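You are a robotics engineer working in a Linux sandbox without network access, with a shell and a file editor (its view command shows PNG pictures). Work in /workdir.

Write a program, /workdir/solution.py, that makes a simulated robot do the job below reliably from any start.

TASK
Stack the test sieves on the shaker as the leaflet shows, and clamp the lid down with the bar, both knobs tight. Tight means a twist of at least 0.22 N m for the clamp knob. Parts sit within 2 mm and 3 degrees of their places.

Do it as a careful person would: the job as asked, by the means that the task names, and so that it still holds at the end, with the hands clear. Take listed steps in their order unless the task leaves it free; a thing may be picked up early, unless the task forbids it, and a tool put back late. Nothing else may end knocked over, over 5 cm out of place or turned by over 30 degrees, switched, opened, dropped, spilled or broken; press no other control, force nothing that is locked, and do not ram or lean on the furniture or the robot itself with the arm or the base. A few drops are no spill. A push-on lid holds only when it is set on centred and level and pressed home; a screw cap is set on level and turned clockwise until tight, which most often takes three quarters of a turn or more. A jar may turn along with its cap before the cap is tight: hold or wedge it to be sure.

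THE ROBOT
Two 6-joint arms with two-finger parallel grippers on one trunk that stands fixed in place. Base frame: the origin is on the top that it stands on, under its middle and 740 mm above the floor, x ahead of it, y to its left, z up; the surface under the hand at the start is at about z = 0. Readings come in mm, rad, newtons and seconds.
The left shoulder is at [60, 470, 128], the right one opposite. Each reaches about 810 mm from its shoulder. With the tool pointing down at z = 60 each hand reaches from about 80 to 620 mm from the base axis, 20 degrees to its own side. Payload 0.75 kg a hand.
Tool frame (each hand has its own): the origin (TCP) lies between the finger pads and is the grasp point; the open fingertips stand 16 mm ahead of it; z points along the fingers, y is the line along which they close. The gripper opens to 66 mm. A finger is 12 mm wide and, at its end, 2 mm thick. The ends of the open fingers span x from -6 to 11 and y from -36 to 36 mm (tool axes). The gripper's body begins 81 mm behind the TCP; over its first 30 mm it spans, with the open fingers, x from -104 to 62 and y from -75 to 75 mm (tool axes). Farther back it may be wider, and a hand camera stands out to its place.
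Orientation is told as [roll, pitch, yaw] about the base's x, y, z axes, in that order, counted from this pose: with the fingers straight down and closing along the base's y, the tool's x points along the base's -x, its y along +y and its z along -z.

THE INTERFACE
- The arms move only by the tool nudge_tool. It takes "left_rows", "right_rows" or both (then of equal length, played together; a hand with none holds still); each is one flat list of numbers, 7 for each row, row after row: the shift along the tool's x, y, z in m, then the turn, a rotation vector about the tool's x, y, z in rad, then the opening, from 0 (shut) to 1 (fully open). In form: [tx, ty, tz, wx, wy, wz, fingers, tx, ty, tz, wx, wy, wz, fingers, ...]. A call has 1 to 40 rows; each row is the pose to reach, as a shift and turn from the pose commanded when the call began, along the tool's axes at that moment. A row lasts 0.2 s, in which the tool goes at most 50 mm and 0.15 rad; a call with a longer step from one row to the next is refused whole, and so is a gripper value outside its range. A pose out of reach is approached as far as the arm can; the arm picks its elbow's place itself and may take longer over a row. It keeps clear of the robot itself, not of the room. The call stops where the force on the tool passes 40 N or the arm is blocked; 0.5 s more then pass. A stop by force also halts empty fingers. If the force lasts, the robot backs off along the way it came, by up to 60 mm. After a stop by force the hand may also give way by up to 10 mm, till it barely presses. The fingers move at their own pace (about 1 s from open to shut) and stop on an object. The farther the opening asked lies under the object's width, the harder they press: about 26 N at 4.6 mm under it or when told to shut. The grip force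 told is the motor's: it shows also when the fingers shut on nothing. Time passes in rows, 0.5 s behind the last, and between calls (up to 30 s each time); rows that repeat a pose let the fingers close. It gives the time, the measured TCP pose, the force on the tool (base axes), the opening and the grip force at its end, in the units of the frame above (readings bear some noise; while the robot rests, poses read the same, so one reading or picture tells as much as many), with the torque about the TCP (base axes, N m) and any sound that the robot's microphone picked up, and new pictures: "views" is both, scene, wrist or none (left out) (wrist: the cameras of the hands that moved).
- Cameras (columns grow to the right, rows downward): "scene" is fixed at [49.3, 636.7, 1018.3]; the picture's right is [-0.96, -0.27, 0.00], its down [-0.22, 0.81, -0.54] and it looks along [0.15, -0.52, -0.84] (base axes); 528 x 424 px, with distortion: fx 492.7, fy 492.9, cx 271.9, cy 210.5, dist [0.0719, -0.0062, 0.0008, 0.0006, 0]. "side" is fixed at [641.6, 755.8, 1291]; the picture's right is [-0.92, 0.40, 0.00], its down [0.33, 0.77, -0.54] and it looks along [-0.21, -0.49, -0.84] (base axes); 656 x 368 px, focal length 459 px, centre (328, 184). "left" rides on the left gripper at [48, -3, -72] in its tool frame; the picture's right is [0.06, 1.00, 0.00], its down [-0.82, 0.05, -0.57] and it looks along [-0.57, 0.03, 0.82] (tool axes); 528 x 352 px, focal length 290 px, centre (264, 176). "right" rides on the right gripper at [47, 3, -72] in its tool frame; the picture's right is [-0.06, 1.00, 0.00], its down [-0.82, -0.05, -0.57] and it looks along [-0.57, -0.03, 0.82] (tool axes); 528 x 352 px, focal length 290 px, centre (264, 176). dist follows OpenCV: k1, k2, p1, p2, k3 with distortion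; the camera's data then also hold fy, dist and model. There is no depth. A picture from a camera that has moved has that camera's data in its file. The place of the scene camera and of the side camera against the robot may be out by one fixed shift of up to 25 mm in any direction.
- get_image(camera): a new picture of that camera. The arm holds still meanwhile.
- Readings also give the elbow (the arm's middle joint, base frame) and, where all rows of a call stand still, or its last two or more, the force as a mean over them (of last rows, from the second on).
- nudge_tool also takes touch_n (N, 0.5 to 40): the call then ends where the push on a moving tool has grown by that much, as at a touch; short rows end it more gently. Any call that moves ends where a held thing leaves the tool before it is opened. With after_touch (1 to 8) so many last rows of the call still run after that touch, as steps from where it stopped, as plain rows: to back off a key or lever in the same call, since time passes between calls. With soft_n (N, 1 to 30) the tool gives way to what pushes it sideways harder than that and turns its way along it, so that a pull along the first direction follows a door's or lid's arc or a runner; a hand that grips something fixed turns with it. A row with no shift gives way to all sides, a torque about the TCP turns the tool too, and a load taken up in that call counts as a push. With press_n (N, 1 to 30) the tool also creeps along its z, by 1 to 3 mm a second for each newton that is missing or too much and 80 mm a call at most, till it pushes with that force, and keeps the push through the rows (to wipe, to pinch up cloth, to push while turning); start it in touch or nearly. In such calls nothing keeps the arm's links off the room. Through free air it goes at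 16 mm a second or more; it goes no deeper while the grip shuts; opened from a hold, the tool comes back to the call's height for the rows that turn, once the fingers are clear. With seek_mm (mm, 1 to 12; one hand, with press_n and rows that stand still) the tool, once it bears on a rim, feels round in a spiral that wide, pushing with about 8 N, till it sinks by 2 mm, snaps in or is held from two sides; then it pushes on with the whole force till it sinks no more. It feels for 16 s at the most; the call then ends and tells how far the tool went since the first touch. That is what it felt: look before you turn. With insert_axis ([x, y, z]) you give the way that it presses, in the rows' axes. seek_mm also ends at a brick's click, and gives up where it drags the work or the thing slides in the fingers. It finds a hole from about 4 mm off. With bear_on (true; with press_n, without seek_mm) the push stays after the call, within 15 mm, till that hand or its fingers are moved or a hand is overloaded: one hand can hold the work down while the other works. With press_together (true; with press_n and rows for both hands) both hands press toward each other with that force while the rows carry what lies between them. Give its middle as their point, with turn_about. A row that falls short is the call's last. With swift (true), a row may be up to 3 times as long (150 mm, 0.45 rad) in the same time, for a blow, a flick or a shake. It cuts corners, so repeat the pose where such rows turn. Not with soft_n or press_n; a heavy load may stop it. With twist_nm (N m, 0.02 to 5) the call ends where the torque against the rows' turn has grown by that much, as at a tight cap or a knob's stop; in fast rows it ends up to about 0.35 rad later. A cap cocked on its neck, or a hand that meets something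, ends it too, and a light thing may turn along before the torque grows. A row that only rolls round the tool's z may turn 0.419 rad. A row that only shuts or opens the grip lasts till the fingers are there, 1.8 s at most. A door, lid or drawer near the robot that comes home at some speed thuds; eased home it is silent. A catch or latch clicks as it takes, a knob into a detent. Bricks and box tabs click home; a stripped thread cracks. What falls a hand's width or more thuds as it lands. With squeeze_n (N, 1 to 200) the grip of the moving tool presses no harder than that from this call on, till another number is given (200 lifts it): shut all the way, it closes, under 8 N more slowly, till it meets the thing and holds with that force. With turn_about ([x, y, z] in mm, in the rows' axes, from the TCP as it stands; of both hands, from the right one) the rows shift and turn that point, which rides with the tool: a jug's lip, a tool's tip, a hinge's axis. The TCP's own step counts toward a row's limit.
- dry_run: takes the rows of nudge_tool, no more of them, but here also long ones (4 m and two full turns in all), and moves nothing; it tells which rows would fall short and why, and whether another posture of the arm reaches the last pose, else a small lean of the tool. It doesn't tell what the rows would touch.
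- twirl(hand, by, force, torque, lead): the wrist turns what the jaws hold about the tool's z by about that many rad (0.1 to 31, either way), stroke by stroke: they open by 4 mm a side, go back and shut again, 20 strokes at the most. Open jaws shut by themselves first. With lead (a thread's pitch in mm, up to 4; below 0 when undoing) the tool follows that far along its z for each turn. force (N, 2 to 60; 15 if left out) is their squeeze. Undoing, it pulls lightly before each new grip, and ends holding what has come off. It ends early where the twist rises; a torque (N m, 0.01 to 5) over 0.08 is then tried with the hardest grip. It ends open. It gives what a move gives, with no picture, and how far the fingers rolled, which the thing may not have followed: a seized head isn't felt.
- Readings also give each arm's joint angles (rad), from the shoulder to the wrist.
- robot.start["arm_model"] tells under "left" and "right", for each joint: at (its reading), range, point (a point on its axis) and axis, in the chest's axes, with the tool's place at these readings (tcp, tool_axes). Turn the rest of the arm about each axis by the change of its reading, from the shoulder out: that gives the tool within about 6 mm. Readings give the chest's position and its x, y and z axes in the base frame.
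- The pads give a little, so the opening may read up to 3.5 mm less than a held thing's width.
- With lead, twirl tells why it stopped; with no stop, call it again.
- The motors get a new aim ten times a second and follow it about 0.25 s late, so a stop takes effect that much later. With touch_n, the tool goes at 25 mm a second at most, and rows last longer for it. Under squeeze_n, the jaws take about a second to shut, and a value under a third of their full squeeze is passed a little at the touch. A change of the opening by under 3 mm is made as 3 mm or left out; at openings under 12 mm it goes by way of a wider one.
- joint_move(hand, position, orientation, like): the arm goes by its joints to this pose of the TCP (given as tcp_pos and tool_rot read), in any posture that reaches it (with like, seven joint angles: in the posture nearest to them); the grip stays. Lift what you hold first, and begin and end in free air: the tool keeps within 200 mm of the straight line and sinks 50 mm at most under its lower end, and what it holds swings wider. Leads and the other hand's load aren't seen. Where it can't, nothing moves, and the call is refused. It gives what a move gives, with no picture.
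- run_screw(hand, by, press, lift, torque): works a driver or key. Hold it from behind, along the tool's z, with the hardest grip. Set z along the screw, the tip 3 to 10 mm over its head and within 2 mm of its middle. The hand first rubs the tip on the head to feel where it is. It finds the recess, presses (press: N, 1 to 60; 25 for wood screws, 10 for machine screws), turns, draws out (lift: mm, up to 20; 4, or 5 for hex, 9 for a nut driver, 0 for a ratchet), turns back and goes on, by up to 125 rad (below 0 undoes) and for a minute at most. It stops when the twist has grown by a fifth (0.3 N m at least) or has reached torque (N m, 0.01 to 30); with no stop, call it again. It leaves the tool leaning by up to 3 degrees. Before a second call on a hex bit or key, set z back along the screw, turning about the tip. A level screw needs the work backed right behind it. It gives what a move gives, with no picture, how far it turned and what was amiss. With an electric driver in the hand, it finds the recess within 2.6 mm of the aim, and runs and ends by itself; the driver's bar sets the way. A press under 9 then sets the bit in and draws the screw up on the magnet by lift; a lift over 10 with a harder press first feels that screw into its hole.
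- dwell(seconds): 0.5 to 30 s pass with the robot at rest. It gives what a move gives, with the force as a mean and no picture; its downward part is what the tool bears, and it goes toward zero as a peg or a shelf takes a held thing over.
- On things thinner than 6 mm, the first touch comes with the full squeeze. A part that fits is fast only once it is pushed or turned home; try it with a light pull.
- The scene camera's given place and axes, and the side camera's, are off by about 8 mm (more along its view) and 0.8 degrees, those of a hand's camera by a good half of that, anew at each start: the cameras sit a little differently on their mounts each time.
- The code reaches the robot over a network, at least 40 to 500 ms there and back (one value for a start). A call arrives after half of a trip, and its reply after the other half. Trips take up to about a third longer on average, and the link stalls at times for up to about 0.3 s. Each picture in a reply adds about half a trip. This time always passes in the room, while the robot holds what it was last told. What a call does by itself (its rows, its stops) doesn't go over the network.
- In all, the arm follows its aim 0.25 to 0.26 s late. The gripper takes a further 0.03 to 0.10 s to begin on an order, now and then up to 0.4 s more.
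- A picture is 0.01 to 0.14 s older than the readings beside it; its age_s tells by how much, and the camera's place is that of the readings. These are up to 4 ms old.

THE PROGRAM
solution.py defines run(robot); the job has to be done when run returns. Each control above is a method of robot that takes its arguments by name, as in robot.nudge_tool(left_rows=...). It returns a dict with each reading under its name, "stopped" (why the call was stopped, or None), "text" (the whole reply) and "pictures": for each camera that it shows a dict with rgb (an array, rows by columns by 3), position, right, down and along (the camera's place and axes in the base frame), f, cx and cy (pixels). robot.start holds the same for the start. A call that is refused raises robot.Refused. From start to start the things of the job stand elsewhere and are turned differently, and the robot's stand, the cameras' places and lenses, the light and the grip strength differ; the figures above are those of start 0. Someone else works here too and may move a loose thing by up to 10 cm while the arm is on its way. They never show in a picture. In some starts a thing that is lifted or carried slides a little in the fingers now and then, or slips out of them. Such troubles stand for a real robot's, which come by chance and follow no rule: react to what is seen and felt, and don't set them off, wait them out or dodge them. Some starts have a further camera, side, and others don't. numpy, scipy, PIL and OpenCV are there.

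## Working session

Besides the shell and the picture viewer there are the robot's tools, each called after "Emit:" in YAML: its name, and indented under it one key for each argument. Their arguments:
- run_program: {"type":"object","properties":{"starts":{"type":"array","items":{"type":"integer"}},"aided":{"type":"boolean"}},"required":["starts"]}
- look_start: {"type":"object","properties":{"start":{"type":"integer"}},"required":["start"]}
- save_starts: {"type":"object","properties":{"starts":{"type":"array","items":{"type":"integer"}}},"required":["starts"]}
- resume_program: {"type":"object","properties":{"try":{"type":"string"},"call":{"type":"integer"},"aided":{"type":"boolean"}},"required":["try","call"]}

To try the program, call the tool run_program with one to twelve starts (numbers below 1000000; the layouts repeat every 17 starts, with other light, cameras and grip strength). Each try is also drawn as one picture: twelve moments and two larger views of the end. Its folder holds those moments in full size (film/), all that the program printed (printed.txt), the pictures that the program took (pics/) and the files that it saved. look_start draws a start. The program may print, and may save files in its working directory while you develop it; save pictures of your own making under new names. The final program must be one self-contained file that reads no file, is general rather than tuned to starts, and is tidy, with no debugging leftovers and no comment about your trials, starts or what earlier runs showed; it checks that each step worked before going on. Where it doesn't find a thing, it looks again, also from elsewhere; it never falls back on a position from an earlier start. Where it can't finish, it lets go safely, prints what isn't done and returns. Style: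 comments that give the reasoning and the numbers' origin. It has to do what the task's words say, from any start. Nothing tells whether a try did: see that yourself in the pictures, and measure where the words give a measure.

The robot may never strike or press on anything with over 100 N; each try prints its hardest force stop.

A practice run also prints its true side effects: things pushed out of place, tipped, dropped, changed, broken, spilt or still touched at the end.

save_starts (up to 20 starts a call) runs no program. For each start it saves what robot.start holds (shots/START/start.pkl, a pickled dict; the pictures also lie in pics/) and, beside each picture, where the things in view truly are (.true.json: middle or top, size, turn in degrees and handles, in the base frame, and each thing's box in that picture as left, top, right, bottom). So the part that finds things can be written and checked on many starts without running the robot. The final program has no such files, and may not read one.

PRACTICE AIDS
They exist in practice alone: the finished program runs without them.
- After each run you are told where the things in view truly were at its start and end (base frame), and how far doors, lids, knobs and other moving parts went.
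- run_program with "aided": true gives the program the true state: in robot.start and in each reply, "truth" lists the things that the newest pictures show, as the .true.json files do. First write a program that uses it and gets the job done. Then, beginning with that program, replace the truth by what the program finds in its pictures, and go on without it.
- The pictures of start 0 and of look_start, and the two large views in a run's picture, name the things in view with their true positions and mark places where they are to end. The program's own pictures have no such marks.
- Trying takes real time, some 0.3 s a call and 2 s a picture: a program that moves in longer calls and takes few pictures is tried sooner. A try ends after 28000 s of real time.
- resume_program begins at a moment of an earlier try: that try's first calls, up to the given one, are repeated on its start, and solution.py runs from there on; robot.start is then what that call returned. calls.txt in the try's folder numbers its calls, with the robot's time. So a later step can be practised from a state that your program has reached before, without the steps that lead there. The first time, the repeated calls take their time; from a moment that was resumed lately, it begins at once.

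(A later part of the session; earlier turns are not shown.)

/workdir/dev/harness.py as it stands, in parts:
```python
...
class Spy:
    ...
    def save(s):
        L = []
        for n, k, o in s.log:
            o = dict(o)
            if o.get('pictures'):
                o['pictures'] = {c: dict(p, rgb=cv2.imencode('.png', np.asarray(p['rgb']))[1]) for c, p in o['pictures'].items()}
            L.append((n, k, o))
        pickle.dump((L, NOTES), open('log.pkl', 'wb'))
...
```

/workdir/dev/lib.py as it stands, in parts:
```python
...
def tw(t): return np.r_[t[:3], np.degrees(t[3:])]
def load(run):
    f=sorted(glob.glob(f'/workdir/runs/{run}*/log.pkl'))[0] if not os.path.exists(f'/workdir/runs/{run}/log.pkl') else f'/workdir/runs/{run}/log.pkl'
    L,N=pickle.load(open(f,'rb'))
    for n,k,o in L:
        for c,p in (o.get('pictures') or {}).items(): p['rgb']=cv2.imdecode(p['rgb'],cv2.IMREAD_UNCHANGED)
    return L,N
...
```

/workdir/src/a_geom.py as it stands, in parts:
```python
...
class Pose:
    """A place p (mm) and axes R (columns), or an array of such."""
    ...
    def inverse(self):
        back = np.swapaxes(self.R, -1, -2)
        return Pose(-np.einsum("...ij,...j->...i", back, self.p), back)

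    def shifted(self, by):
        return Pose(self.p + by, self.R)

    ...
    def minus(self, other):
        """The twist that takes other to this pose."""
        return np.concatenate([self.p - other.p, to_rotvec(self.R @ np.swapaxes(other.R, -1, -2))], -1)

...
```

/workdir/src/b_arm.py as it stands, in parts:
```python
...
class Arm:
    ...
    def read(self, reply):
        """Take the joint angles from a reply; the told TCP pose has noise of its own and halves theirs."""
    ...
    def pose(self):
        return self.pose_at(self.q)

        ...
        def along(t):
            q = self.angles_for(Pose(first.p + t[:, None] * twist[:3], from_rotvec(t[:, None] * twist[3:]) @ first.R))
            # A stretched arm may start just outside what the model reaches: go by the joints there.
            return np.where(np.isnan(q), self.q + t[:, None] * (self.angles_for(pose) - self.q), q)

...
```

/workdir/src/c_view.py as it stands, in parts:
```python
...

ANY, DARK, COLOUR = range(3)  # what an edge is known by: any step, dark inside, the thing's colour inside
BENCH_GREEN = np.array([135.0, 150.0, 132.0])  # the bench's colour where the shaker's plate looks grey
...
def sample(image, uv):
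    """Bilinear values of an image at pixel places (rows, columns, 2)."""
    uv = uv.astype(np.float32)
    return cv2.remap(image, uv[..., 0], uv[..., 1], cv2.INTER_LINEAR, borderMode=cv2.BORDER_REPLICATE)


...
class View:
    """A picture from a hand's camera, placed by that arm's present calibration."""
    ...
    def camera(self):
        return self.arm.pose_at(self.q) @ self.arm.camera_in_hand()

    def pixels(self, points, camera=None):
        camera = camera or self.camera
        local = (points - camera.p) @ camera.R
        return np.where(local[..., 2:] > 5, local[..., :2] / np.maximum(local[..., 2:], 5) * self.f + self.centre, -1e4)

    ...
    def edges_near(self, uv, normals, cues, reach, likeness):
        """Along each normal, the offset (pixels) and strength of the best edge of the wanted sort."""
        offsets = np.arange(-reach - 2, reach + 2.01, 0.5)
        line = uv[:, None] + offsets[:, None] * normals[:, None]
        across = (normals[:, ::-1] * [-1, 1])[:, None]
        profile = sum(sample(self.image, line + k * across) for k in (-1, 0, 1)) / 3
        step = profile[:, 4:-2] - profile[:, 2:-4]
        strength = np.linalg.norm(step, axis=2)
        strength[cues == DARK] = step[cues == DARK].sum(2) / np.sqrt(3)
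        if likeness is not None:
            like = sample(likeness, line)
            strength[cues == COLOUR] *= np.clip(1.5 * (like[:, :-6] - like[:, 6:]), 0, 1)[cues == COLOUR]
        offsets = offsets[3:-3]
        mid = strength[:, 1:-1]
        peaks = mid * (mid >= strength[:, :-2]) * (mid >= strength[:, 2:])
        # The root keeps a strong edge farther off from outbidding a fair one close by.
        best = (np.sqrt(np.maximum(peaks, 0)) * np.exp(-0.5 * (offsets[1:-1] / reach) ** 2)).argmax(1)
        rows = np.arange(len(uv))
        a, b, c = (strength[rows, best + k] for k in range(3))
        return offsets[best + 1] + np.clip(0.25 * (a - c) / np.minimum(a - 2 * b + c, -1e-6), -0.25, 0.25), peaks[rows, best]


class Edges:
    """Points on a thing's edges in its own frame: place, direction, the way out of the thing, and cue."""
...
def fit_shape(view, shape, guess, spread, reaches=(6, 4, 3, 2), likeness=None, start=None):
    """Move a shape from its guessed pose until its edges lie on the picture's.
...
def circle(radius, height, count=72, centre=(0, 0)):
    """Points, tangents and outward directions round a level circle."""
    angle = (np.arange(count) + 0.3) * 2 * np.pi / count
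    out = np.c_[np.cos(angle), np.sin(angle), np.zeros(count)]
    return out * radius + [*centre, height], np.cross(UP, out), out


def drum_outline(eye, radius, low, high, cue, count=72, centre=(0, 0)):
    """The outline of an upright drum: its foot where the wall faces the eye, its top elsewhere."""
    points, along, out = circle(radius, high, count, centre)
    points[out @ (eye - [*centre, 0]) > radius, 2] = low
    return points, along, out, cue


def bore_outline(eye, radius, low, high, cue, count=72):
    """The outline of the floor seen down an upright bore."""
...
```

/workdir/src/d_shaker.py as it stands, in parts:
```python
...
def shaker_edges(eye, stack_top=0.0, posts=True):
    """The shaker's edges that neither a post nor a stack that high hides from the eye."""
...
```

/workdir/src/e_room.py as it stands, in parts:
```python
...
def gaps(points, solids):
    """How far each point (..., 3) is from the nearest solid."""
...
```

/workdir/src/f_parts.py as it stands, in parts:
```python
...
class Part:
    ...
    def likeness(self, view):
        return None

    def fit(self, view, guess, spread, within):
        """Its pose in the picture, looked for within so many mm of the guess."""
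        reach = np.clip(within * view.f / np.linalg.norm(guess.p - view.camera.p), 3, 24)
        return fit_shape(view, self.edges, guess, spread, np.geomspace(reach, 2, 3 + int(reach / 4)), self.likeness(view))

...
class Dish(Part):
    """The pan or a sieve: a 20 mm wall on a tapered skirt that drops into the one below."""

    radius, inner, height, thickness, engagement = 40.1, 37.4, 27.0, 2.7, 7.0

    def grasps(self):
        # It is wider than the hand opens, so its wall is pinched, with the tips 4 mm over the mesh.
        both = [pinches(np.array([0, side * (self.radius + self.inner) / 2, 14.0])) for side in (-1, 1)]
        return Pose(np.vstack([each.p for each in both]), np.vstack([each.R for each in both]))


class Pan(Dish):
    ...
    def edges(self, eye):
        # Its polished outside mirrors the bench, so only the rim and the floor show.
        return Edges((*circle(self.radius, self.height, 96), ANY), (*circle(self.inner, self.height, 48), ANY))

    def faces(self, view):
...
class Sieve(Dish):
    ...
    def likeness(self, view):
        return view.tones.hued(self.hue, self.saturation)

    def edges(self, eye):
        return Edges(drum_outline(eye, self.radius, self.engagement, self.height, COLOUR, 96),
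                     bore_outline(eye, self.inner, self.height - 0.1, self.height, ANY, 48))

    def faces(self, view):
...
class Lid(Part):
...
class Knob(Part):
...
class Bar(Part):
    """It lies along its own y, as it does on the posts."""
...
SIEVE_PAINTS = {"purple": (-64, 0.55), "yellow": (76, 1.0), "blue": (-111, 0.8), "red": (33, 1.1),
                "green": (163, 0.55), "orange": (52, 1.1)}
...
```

View /workdir/runs/013_start0/film.png

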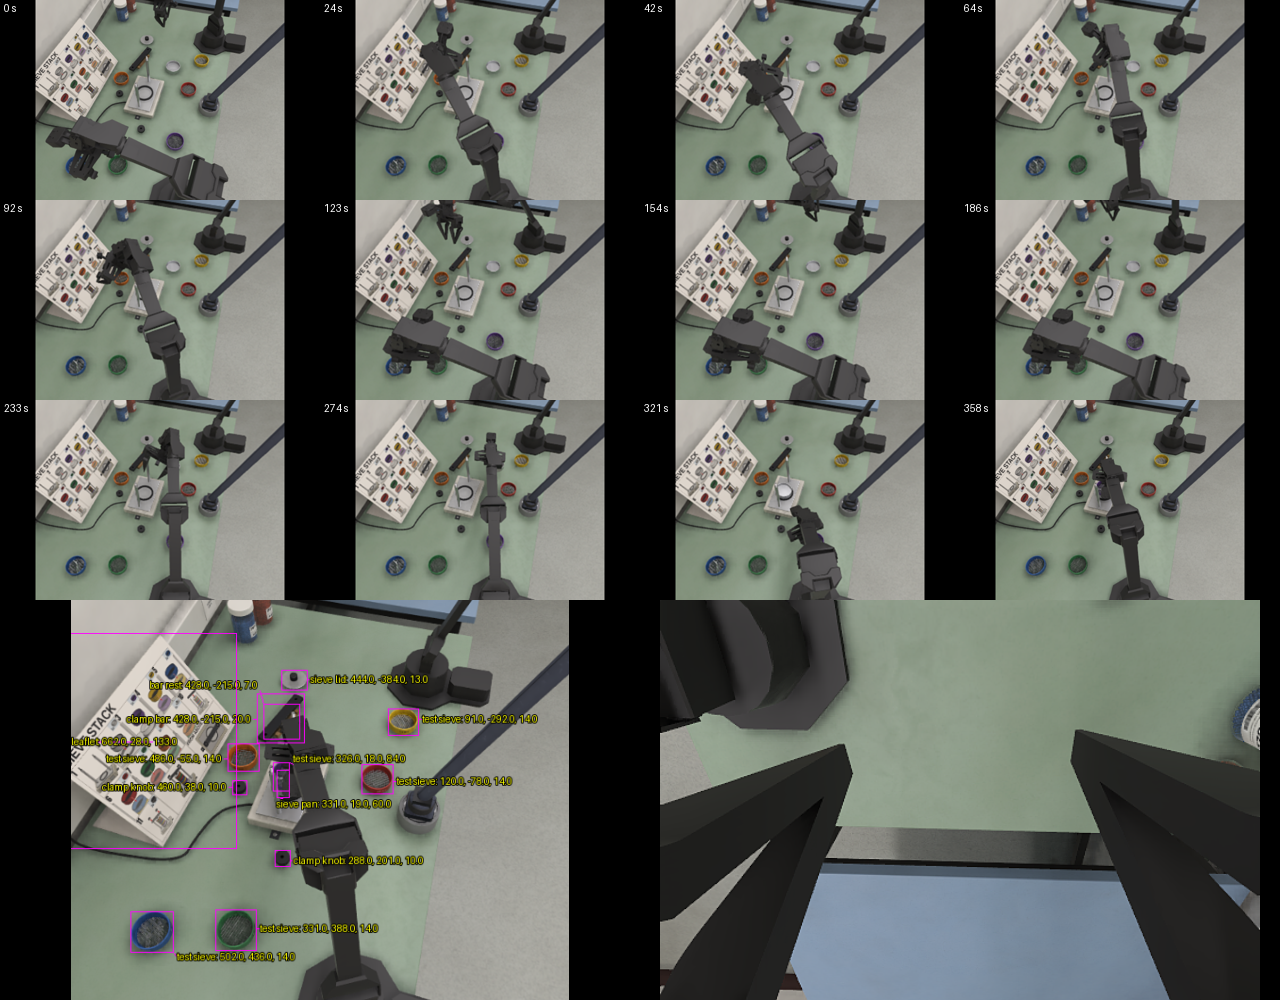

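```bash
cd /workdir; cat mont.py | head -30; cat >> dev/lib.py <<'E'
VERBOSE=False
import zlib, io
class _U(pickle.Unpickler):
    def persistent_load(s, p): return None if p in ('robot','none') else globals()[p]
def restore(path): return _U(io.BytesIO(zlib.decompress(open(path,'rb').read()))).load()
def part_named(n):
    return Pan(n) if n=='pan' else Lid(n) if n=='lid' else Bar(n) if n=='bar' else Knob(n) if n=='knob' else Sieve(n.split()[0],*SIEVE_PAINTS[n.split()[0]])
def overlay(L,i,k,S=1.25,draw=True):
    pic=L[i][2]['pictures'][k['arm']]; im=cv2.resize(pic['rgb'],None,fx=S,fy=S,interpolation=cv2.INTER_CUBIC)
    if draw and k.get('pose'):
        P=Pose(*k['pose']); C=Pose(*k['cam']); e=part_named(k['part']).edges(P.inverse()(C.p[None])[0])
        l=(P(e.points)-C.p)@C.R; uv=(l[:,:2]/l[:,2:]*pic['f']+[pic['cx'],pic['cy']])*S-0.5
        for u,d in zip(uv,l[:,2]):
            if d>5 and np.abs(u).max()<3000: cv2.circle(im,(int(u[0]*16),int(u[1]*16)),16,(255,0,0),-1,cv2.LINE_AA,4)
    cv2.putText(im,str(i),(5,20),0,0.7,(255,255,0),2)
    return im
def grid_save(ims,cols=2,path='tmp/a.png'):
    from PIL import Image
    ims=list(ims)
    while len(ims)%cols: ims.append(ims[0]*0)
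    Image.fromarray(np.vstack([np.hstack(ims[i:i+cols]) for i in range(0,len(ims),cols)])).save(path)
E
cat > dev/ov.py <<'E'
exec(open('dev/lib.py').read())
# ov.py run scale cols i j k ...   (overlay of noted fits; plain picture if none)
L,N=load(sys.argv[1]); S=float(sys.argv[2]); F={i:k for t,i,k in N if t=='fit'}
idx=[int(a) for a in sys.argv[4:]] or list(F)
grid_save([overlay(L,i,F.get(i) or dict(arm=[c for c in L[i][2]['pictures']][0]),S) for i in idx],int(sys.argv[3]))
E
python dev/ov.py 013_start0 1.25 2; cat > tmp/t.py <<'E'
exec(open('dev/lib.py').read())
c=restore('runs/013_start0/ckpt_78.z'); m=c.map; F=c.furniture
im=np.dstack([m.pale/np.maximum(m.seen,1)*(1-m.bare),m.bare,(m.seen==0)*0.3+m.explained*.5])*200
im[F[0].distance<0]=(255,0,255); im[np.abs(gaps(m.grid,[F[1]]))<3]=255
grid_save([cv2.resize(np.uint8(im[::-1,::-1]),None,fx=2,fy=2)],1,'tmp/b.png')
for a in c.arms: print(a.name,a.pose.p,a.q)
E
python tmp/t.py; grep -n ' cal ' runs/013_start0/say.txt
```

```text
import sys, numpy as np, pickle
from PIL import Image, ImageDraw
def mont(ims, cols, out, scale=1, labels=None):
    w=max(i.shape[1] for i in ims); h=max(i.shape[0] for i in ims)
    rows=(len(ims)+cols-1)//cols
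    M=np.zeros((rows*h,cols*w,3),np.uint8)
    for k,i in enumerate(ims):
        if i.ndim==2: i=np.dstack([i]*3)
        M[(k//cols)*h:(k//cols)*h+i.shape[0],(k%cols)*w:(k%cols)*w+i.shape[1]]=i[...,:3]
    im=Image.fromarray(M)
    if scale!=1: im=im.resize((int(im.width*scale),int(im.height*scale)),Image.LANCZOS)
    if labels:
        d=ImageDraw.Draw(im)
        for k,l in enumerate(labels): d.text(((k%cols)*w*scale+3,(k//cols)*h*scale+3),str(l),fill=(255,255,0))
    im.save(out)
left [-62.44  34.47 162.92] [ 1.19  0.06  1.82 -0.27  0.8   1.33]
right [ -27.84 -487.12  328.6 ] [-0.01 -0.34  1.58  0.02  1.89  1.49]
7:[19] left cal [ 0.    0.94 -0.63 -4.78  0.22 -0.43] [ 3.2  -0.78 -3.96] [-0.09 -0.    0.01] [-341.47  -22.32   -1.1 ] [ 0.29 -0.26 -1.29 -0.34 -0.17  0.06]
74:[46] right cal [ 0.    0.31 -0.32  1.95  1.54 -0.28] [-0.49  0.37 -1.1 ] [ 0.05  0.46 -0.01] [-318.27  -19.68   -0.16] [-0.08 -0.06 -0.84 -0.12 -0.01  0.04]
114:[68] right cal [ 0.    0.32 -0.2   2.    1.46 -0.24] [-0.45  0.23 -0.69] [ 0.03  0.43 -0.  ] [-317.9   -20.44   -0.54] [-0.19 -0.09 -0.83 -0.35 -0.12  0.01]
119:[78] left cal [ 0.    0.83 -0.53 -4.75  0.23 -0.35] [ 3.59 -0.96 -3.76] [-0.08 -0.06  0.01] [-341.45  -22.09   -1.94] [ 0.24 -0.29 -1.32 -0.12 -0.4  -0.25]
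```

View /workdir/tmp/a.png

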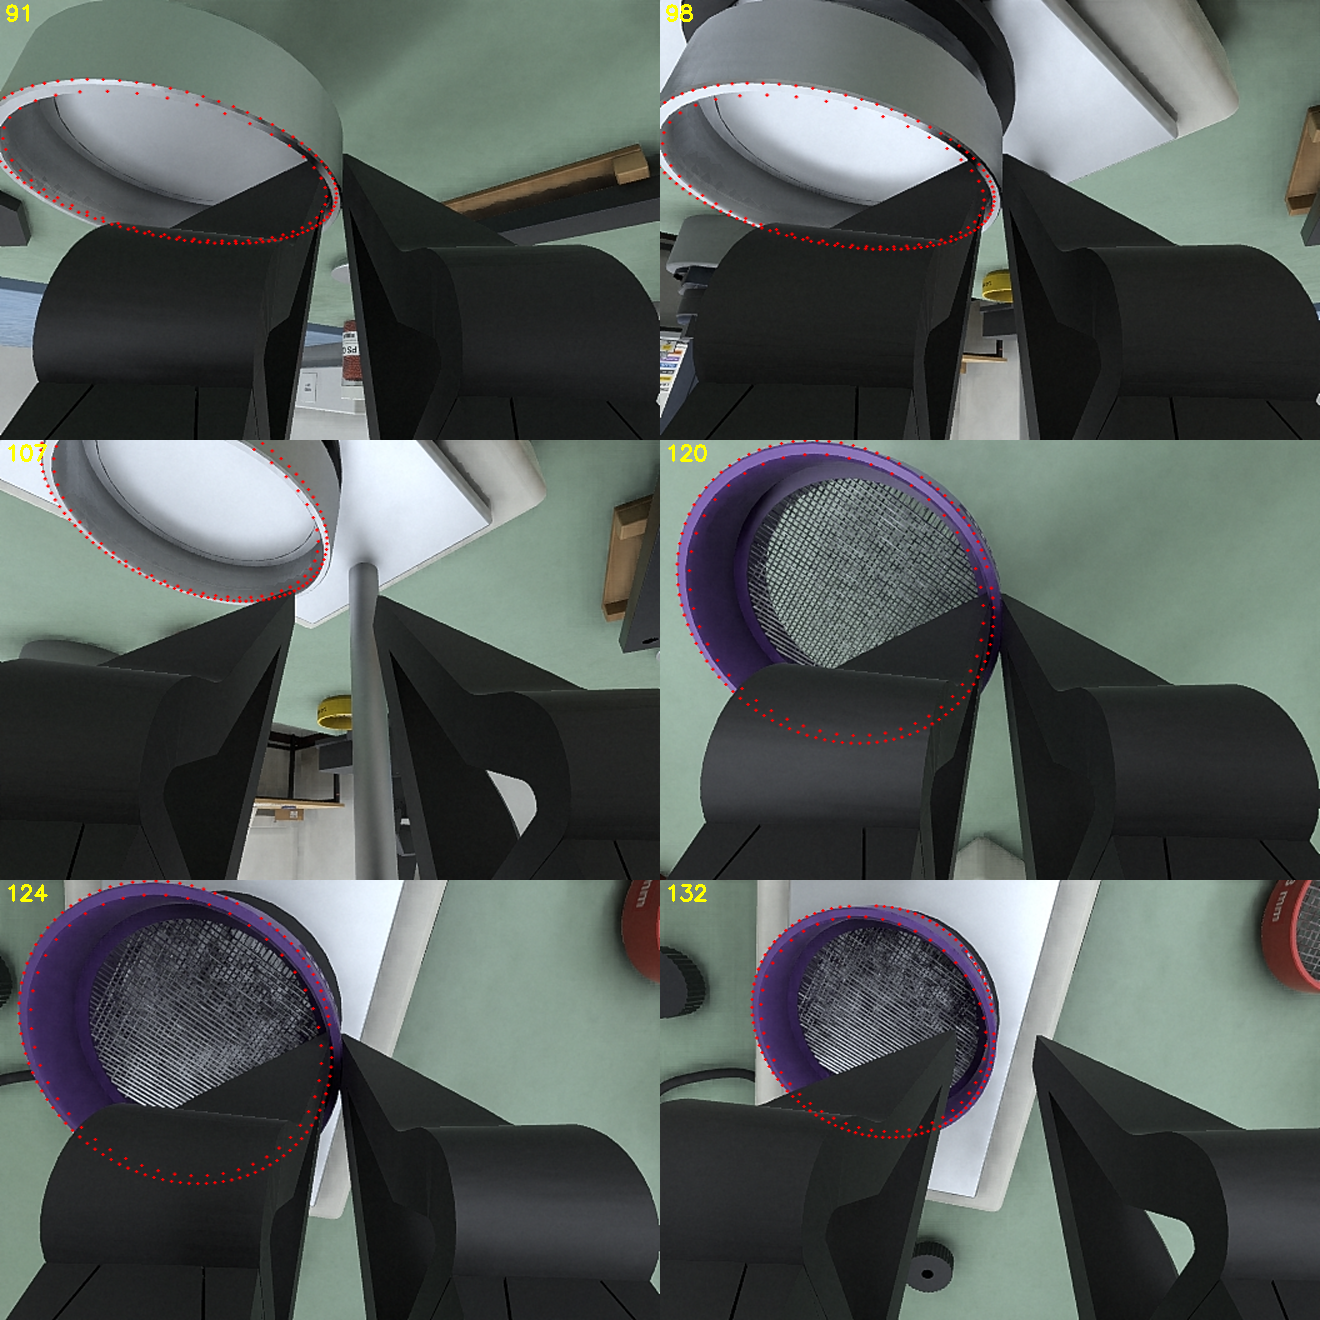

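```bash
cd /workdir; cat > tmp/t.py <<'E'
exec(open('dev/lib.py').read())
L,N=load('013_start0')
def crop(i,x0,y0,w,h,S): 
    im=list(L[i][2]['pictures'].values())[0]['rgb'][y0:y0+h,x0:x0+w]; im=np.uint8(255*(im/255.)**0.75)
    return cv2.resize(im,None,fx=S,fy=S,interpolation=cv2.INTER_CUBIC)
grid_save([crop(i,0,0,330,240,2) for i in (82,86,91,112,116,120)],2)
E
python tmp/t.py
```

```text
(no output)
```

View /workdir/tmp/a.png

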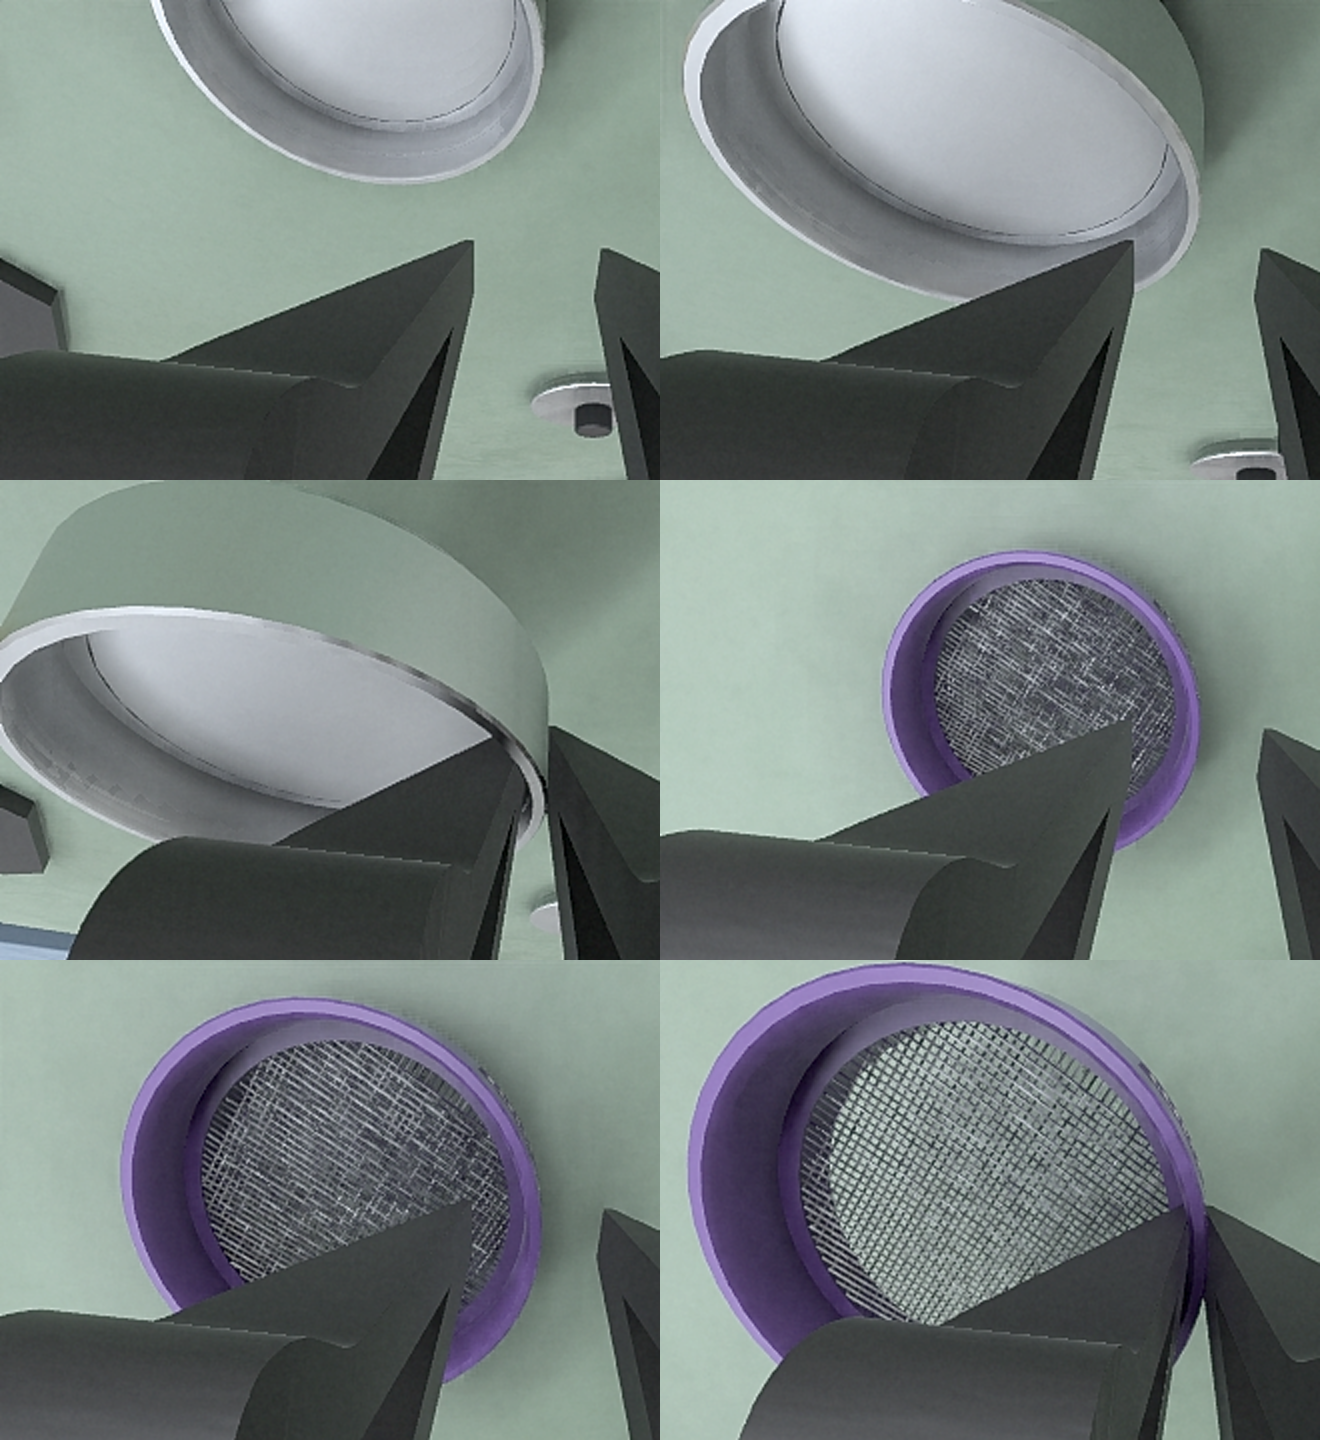

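```bash
cd /workdir; cat > tmp/t.py <<'E'
exec(open('dev/lib.py').read())
L,N=load('013_start0')
for i in (112,120,124,132): print(i,[t for t in L[i][2]['truth'] if 'sieve' in t['name']][:2])
c=restore('runs/013_start0/ckpt_78.z'); a=c.arms[0]
def view(i):
    j=i
    while 'left_tcp_pos' not in L[j][2]: j-=1
    a.read(L[j][2]); return View(a,L[i][2]['pictures']['left'])
F={i:k for t,i,k in N if t=='fit'}
print([k for k in L[112][2]])
# shaker in the hover pictures
ims=[]
for i in (98,107,124,132):
    v=view(i); f=fit_shape(v,lambda e:shaker_edges(e,70),Pose(),[3,3,3,.01,.01,.01],(8,5,3,2))
    print(i,tw(f.pose.minus(Pose())),f.share,f.matched)
    im=cv2.resize(L[i][2]['pictures']['left']['rgb'],None,fx=1.25,fy=1.25)
    for u in v.pixels(shaker_edges(v.camera.p,0).points):
        if abs(u).max()<2000: cv2.circle(im,tuple(np.int32(((u+.5)*1.25-.5)*16)),16,(255,0,0),-1,16,4)
    ims.append(im)
grid_save(ims)
E
python tmp/t.py
```

```text
112 [{'name': 'sieve pan', 'centre': [332.0, 19.0, 60.0], 'size': [81.0, 81.0, 27.0], 'yaw': -50.0, 'tilt': 8, 'foot_top_z': [39.0, 82.0]}, {'name': 'test sieve', 'centre': [119.0, 222.0, 14.0], 'size': [81.0, 81.0, 27.0], 'yaw': -82.0, 'tilt': 0, 'foot_top_z': [0.0, 27.0]}]
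120 [{'name': 'sieve pan', 'centre': [332.0, 19.0, 60.0], 'size': [81.0, 81.0, 27.0], 'yaw': -50.0, 'tilt': 8, 'foot_top_z': [39.0, 82.0]}, {'name': 'test sieve', 'centre': [118.0, 225.0, 57.0], 'size': [81.0, 81.0, 27.0], 'yaw': -84.0, 'tilt': 0, 'foot_top_z': [43.0, 71.0]}]
124 [{'name': 'sieve pan', 'centre': [332.0, 19.0, 60.0], 'size': [81.0, 81.0, 27.0], 'yaw': -50.0, 'tilt': 8, 'foot_top_z': [39.0, 82.0]}, {'name': 'test sieve', 'centre': [327.0, 21.0, 97.0], 'size': [81.0, 81.0, 27.0], 'yaw': 66.0, 'tilt': 3, 'foot_top_z': [82.0, 113.0]}]
132 [{'name': 'sieve pan', 'centre': [331.0, 19.0, 60.0], 'size': [81.0, 81.0, 27.0], 'yaw': -51.0, 'tilt': 8, 'foot_top_z': [39.0, 82.0]}, {'name': 'test sieve', 'centre': [326.0, 18.0, 84.0], 'size': [81.0, 81.0, 27.0], 'yaw': 66.0, 'tilt': 8, 'foot_top_z': [63.0, 106.0]}]
['stopped', 'text', 'taken', 'truth', 'pictures']
98 [-0.45  0.33 -0.03  0.53  0.05 -0.77] 0.92 23
107 [-1.4  -1.27 -2.26  0.12 -0.11 -0.28] 0.9047619047619048 38
124 [-0.45 -0.27 -0.86  0.01 -0.21  0.02] 0.84375 27
132 [-0.39 -0.18 -1.19  0.   -0.1  -0.12] 0.8695652173913043 40
```

View /workdir/tmp/a.png

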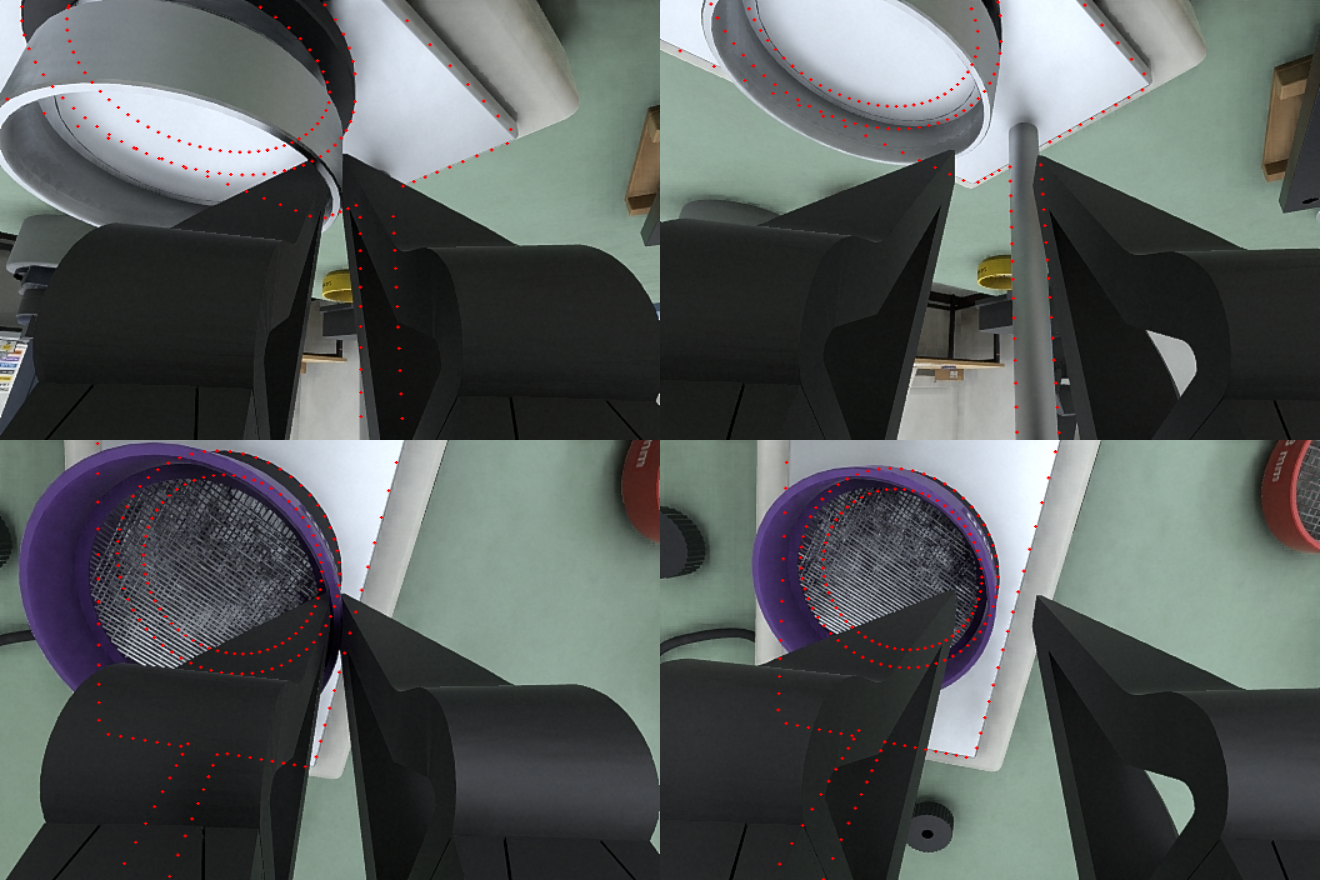

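```bash
cd /workdir; cat >> dev/lib.py <<'E'
def replay(run):
    """cell from the run's first checkpoint, and a function giving the View of call i"""
    L,N=load(run); d=sorted(glob.glob(f'/workdir/runs/{run}*'))[0]
    c=restore(sorted(glob.glob(d+'/ckpt_*.z'),key=lambda s:int(s.split('_')[-1][:-2]))[0])
    def view(i):
        name=list(L[i][2]['pictures'])[0]; a=c.arms[name=='right']; j=i
        while 'left_tcp_pos' not in L[j][2]: j-=1
        a.read(L[j][2]); v=View(a,L[i][2]['pictures'][name]); v.rgb=L[i][2]['pictures'][name]['rgb']; v.truth=L[i][2].get('truth'); v.i=i; return v
    return c,L,N,view
def draw(v,pts,box=None,S=2,gamma=0.75):
    x0,y0,w,h=box or (0,0,528,352)
    im=cv2.resize(np.uint8(255*(v.rgb[y0:y0+h,x0:x0+w]/255.)**gamma),None,fx=S,fy=S,interpolation=cv2.INTER_CUBIC)
    for u in v.pixels(pts):
        if abs(u).max()<2000: cv2.circle(im,tuple(int(x) for x in ((u-[x0,y0]+.5)*S-.5)*16),14,(255,0,0),-1,16,4)
    cv2.putText(im,str(v.i),(5,20),0,0.7,(255,255,0),2)
    return im
E
cat > tmp/t.py <<'E'
exec(open('dev/lib.py').read())
c,L,N,view=replay('013_start0')
F={i:Pose(*k['pose']) for t,i,k in N if t=='fit'}
P0={82:[-91.6,-229.56,0],86:[-91.6,-229.56,0],112:[-209.95,202.2,0],116:[-209.95,202.2,0]}
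def rings(eye,par):
    ro,zo,ri,rm,zm=par
    a=circle(ro,zo,120); b=circle(ri,27,120); m=circle(rm,zm,120)
    far=a[2]@eye<ro
    th=eye+(m[0]-eye)*((27-eye[2])/(zm-eye[2])); vis=np.hypot(th[:,0],th[:,1])<ri-1
    return Edges((*[x[far] for x in a],ANY),(*b,ANY),(*[x[vis] for x in m],ANY))
ims=[]
for i in (82,86,91,112,116,120):
    v=view(i); g=Pose(P0[i]) if i in P0 else Pose(F[i].p)
    par=[40.5,26.5,37.5,33.5,9]
    f=fit_shape(v,lambda e:Edges(*[(lambda E,n:(E.points[:n],E.along[:n],E.out[:n],ANY))(E:=rings(e,par),E.first_run+120)]),g,[3,3,3,.003,.003,1e-4],(8,5,3,2,1.5))
    print(i,f.pose.p,f.share)
    ims.append(draw(v,f.pose(rings(f.pose.inverse()(v.camera.p[None])[0],par).points[::2]),(0,0,330,220)))
grid_save(ims)
E
python tmp/t.py
```

```text
82 [ -92.9  -226.39    0.81] 0.8592592592592593
86 [ -91.35 -228.67   -1.58] 0.5693430656934306
91 [ -92.91 -224.75   43.22] 0.44285714285714284
112 [-210.27  202.24   -0.95] 0.8053691275167785
116 [-210.34  202.49   -1.22] 0.6418918918918919
120 [-213.32  203.33   37.47] 0.46788990825688076
```

View /workdir/tmp/a.png

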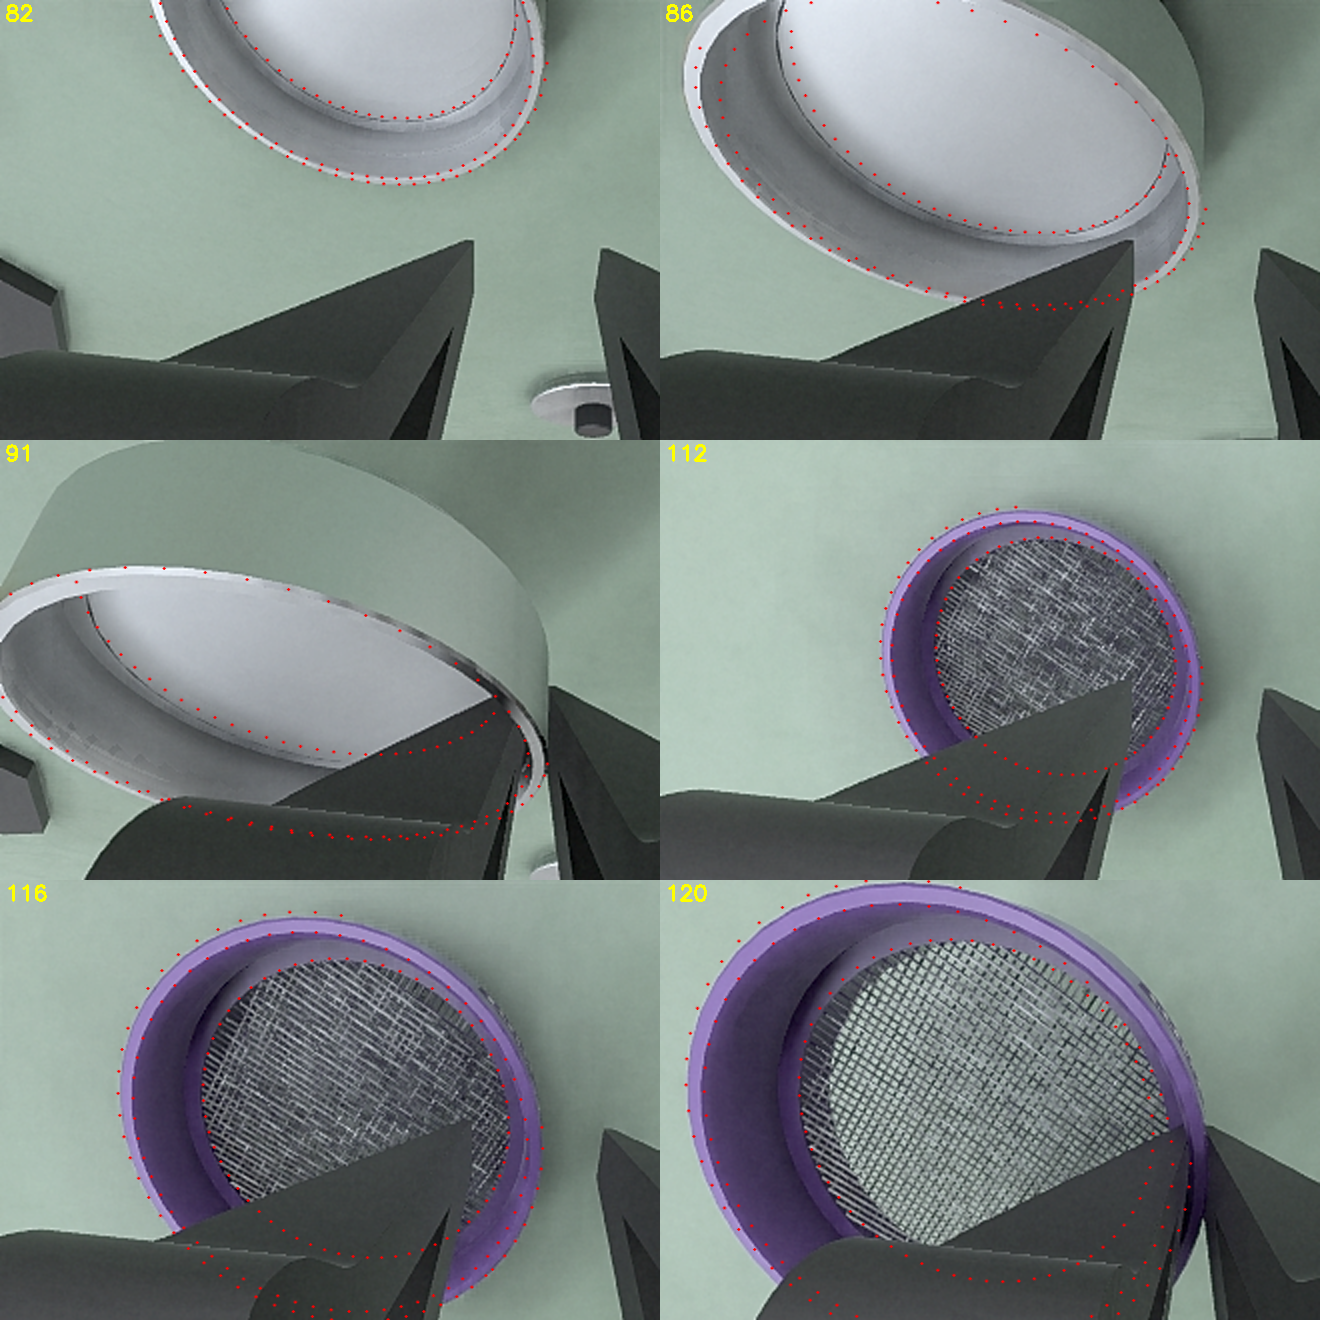

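```bash
cd /workdir; cat > tmp/t.py <<'E'
exec(open('dev/lib.py').read())
c,L,N,view=replay('013_start0')
F={i:Pose(*k['pose']) for t,i,k in N if t=='fit'}
P0={112:[-209.95,202.2,0],116:[-209.95,202.2,0]}
ims=[]; S=c.dishes[1]
for i in (112,116,120):
    v=view(i); g=Pose(P0[i]) if i in P0 else Pose(F[i].p)
    f=fit_shape(v,lambda e:Edges(drum_outline(e,40.5,7.5,26.5,COLOUR,180)),g,[3,3,3,.003,.003,1e-4],(8,5,3,2,1.5),S.likeness(v))
    print(i,f.pose.p,f.share,f.pose.inverse()(v.camera.p[None]))
    az=np.radians(np.arange(0,360,0.3))[None]
    for (r0,z0),(r1,z1) in (((42,27),(34,27)),((40,8),(30,8))):
        t=np.linspace(0,1,int((r0-r1)*15)+1)[:,None]; r=r0+(r1-r0)*t; z=z0+(z1-z0)*t
        P=np.dstack([r*np.cos(az),r*np.sin(az),z+0*az])
        im=sample(v.rgb.astype(np.float32),v.pixels(P+f.pose.p)); im=np.uint8(255*(im/255)**0.7)
        for k in range(0,len(im),15):
            im[k,::12]=(255,0,0); cv2.putText(im,str(r0-k//15),(0,k+4),0,0.35,(255,255,0))
        ims.append(np.vstack([im,im[:6]*0]))
from PIL import Image; Image.fromarray(np.vstack(ims)).save('tmp/a.png')
E
python tmp/t.py
```

```text
112 [-209.87  200.45   -3.09] 0.7651515151515151 [[ -1.84  54.94 174.36]]
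116 [-210.04  201.8    -2.01] 0.751937984496124 [[  3.34  50.11 137.16]]
120 [-211.68  203.39   39.49] 0.75 [[  4.85  49.57 117.1 ]]
```

View /workdir/tmp/a.png

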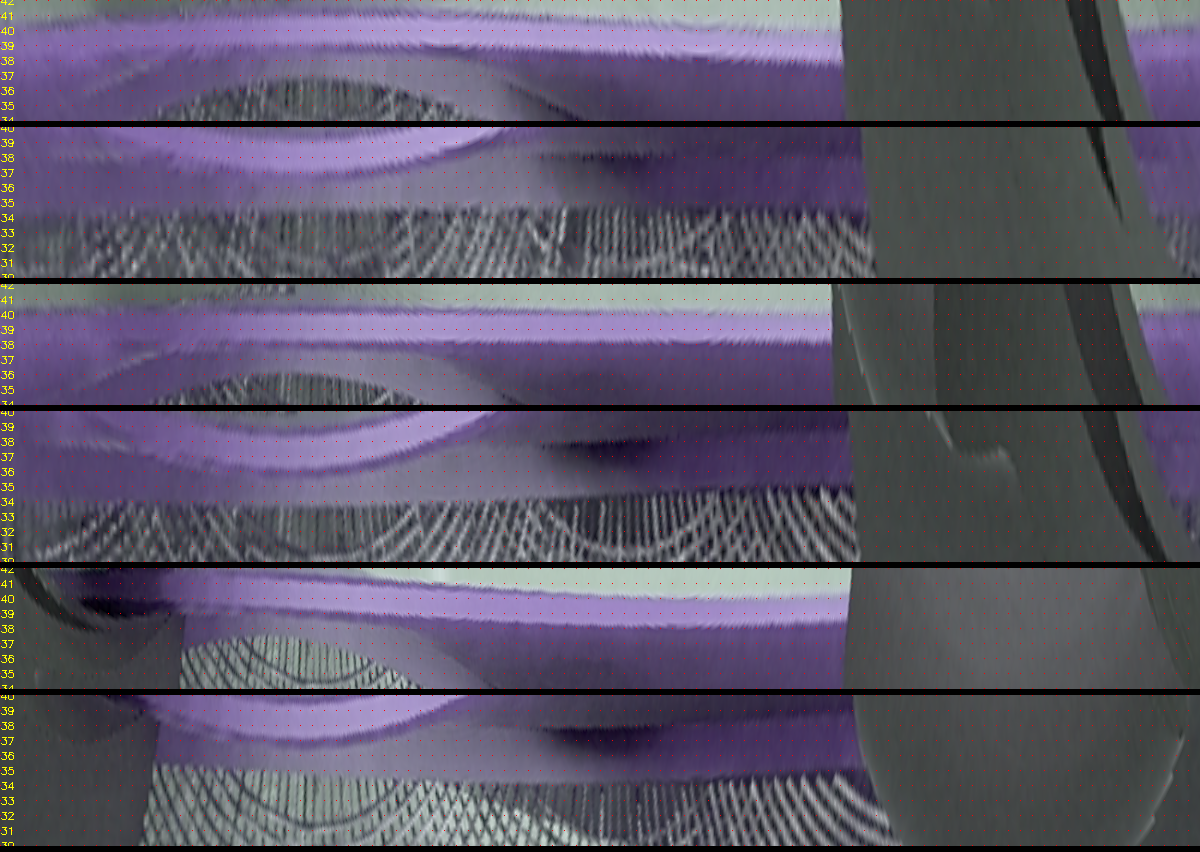

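```bash
cd /workdir; python - <<'E'
def sub(f,a,b,c=1):
    s=open(f).read(); assert a in s,(f,a); open(f,'w').write(s.replace(a,b,c))
f='src/f_parts.py'
sub(f,'''    radius, inner, height, thickness, engagement = 40.1, 37.4, 27.0, 2.7, 7.0
''','''    radius, inner, height, thickness, engagement = 40.4, 38.0, 27.0, 2.5, 7.0
    floor_radius, floor = 34.5, 8.0

    def floor_outline(self, eye, cue):
        """As much of the edge of the floor or mesh as shows over the rim, with the ledge round it as its inside."""
        points, along, out = circle(self.floor_radius, self.floor, 60)
        at_rim = eye + (points - eye) * (self.height - eye[2]) / (self.floor - eye[2])
        shows = np.hypot(at_rim[:, 0], at_rim[:, 1]) < self.inner - 1.5
        return points[shows], along[shows], -out[shows], cue
''')
sub(f,'''        # Its polished outside mirrors the bench, so only the rim and the floor show.
        return Edges((*circle(self.radius, self.height, 96), ANY), (*circle(self.inner, self.height, 48), ANY))
''','''        # Its polished outside mirrors the bench; the rim's top is brighter than what lies on either side.
        return Edges((*circle(self.radius, self.height, 96), BRIGHT), (*circle(self.inner, self.height, 60), DARK),
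                     self.floor_outline(eye, DARK))
''')
sub(f,'''        return Edges(drum_outline(eye, self.radius, self.engagement, self.height, COLOUR, 96),
                     bore_outline(eye, self.inner, self.height - 0.1, self.height, ANY, 48))
''','''        # Where the glossy outside faces the eye, it shows now the paint and now the bench: leave that out.
        points, along, out = circle(self.radius, self.height, 96)
        away = out @ eye < self.radius + 0.05 * eye[2]
        return Edges((points[away], along[away], out[away], COLOUR), (*circle(self.inner, self.height, 60), DARK),
                     self.floor_outline(eye, COLOUR))
''')
f='src/c_view.py'
sub(f,"ANY, DARK, COLOUR = range(3)  # what an edge is known by: any step, dark inside, the thing's colour inside","ANY, DARK, BRIGHT, COLOUR = range(4)  # what an edge is known by: any step, or how its inside looks")
sub(f,'''        strength[cues == DARK] = step[cues == DARK].sum(2) / np.sqrt(3)
''','''        for cue, sign in ((DARK, 1), (BRIGHT, -1)):
            strength[cues == cue] = sign * step[cues == cue].sum(2) / np.sqrt(3)
''')
E
cat > tmp/t.py <<'E'
exec(open('dev/lib.py').read())
c,L,N,view=replay('013_start0')
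F={i:Pose(*k['pose']) for t,i,k in N if t=='fit'}
P0={82:[-91.6,-229.56,0],86:[-91.6,-229.56,0],112:[-209.95,202.2,0],116:[-209.95,202.2,0]}
ims=[]; rs=np.random.default_rng(0)
for i in (82,86,91,98,107,112,116,120,124,132):
    v=view(i); g=Pose(P0[i]) if i in P0 else Pose(F[i].p); p=c.dishes[i>110]
    fs=[p.fit(v,g.shifted(rs.normal(size=3)*1.5),[4,4,4,.08,.08,1e-4],5) for k in range(6)]
    f=max(fs,key=lambda f:f.score)
    print(i,tw(f.pose.minus(Pose())),round(f.share,2),'scatter',np.std([tw(x.pose.minus(f.pose)) for x in fs],0)[:5],'sig',tw(np.sqrt(np.diag(np.linalg.inv(f.information+np.diag([.01]*3+[1,1,1e8])))))[:5])
    if i in(86,91,98,107,120,132): ims.append(draw(v,f.pose(p.edges(f.pose.inverse()(v.camera.p[None])[0]).points),(0,0,330,220)))
grid_save(ims)
E
python tmp/t.py
```

```text
82 [ -92.29 -229.24   -2.04   -0.93    0.34   -0.  ] 0.95 scatter [0.01 0.02 0.01 0.02 0.01] sig [0.17 0.55 0.4  0.56 0.67]
86 [ -92.43 -229.16   -1.31   -1.22    0.09   -0.  ] 0.83 scatter [0.   0.   0.   0.   0.01] sig [0.06 0.18 0.12 0.17 0.18]
91 [ -91.96 -231.99   41.08   -1.78    0.      0.  ] 0.62 scatter [0.02 0.09 0.05 0.02 0.01] sig [0.24 0.76 0.44 0.22 0.25]
98 [-4.39 -0.67 53.79 -2.03  2.35  0.  ] 0.62 scatter [0.18 0.18 0.15 0.44 0.24] sig [0.72 0.15 0.41 0.25 0.22]
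107 [ 2.48 -3.16 44.14 -2.8  -7.28 -0.  ] 0.78 scatter [1.58 0.41 0.7  0.58 2.14] sig [0.25 0.12 0.2  0.25 0.16]
112 [-209.95  201.22   -2.57   -0.4    -0.82   -0.  ] 0.81 scatter [0.01 0.02 0.02 0.03 0.03] sig [0.22 0.28 0.32 0.6  0.63]
116 [-210.19  201.97   -2.23   -0.09    0.45    0.  ] 0.78 scatter [0.02 0.04 0.02 0.07 0.05] sig [0.15 0.21 0.21 0.45 0.46]
120 [-211.07  204.57   40.5    -0.55    0.24   -0.  ] 0.67 scatter [0.65 1.49 1.69 1.16 1.34] sig [0.22 0.23 0.4  0.38 0.42]
124 [-1.01  0.97 80.39 -1.16  1.7  -0.  ] 0.69 scatter [0.03 0.02 0.05 0.04 0.01] sig [0.24 0.14 0.38 0.39 0.39]
132 [-1.99 -2.8  68.36 -7.69 -0.15 -0.  ] 0.86 scatter [0.28 0.66 0.31 3.25 1.07] sig [0.14 0.19 0.23 0.44 0.38]
```

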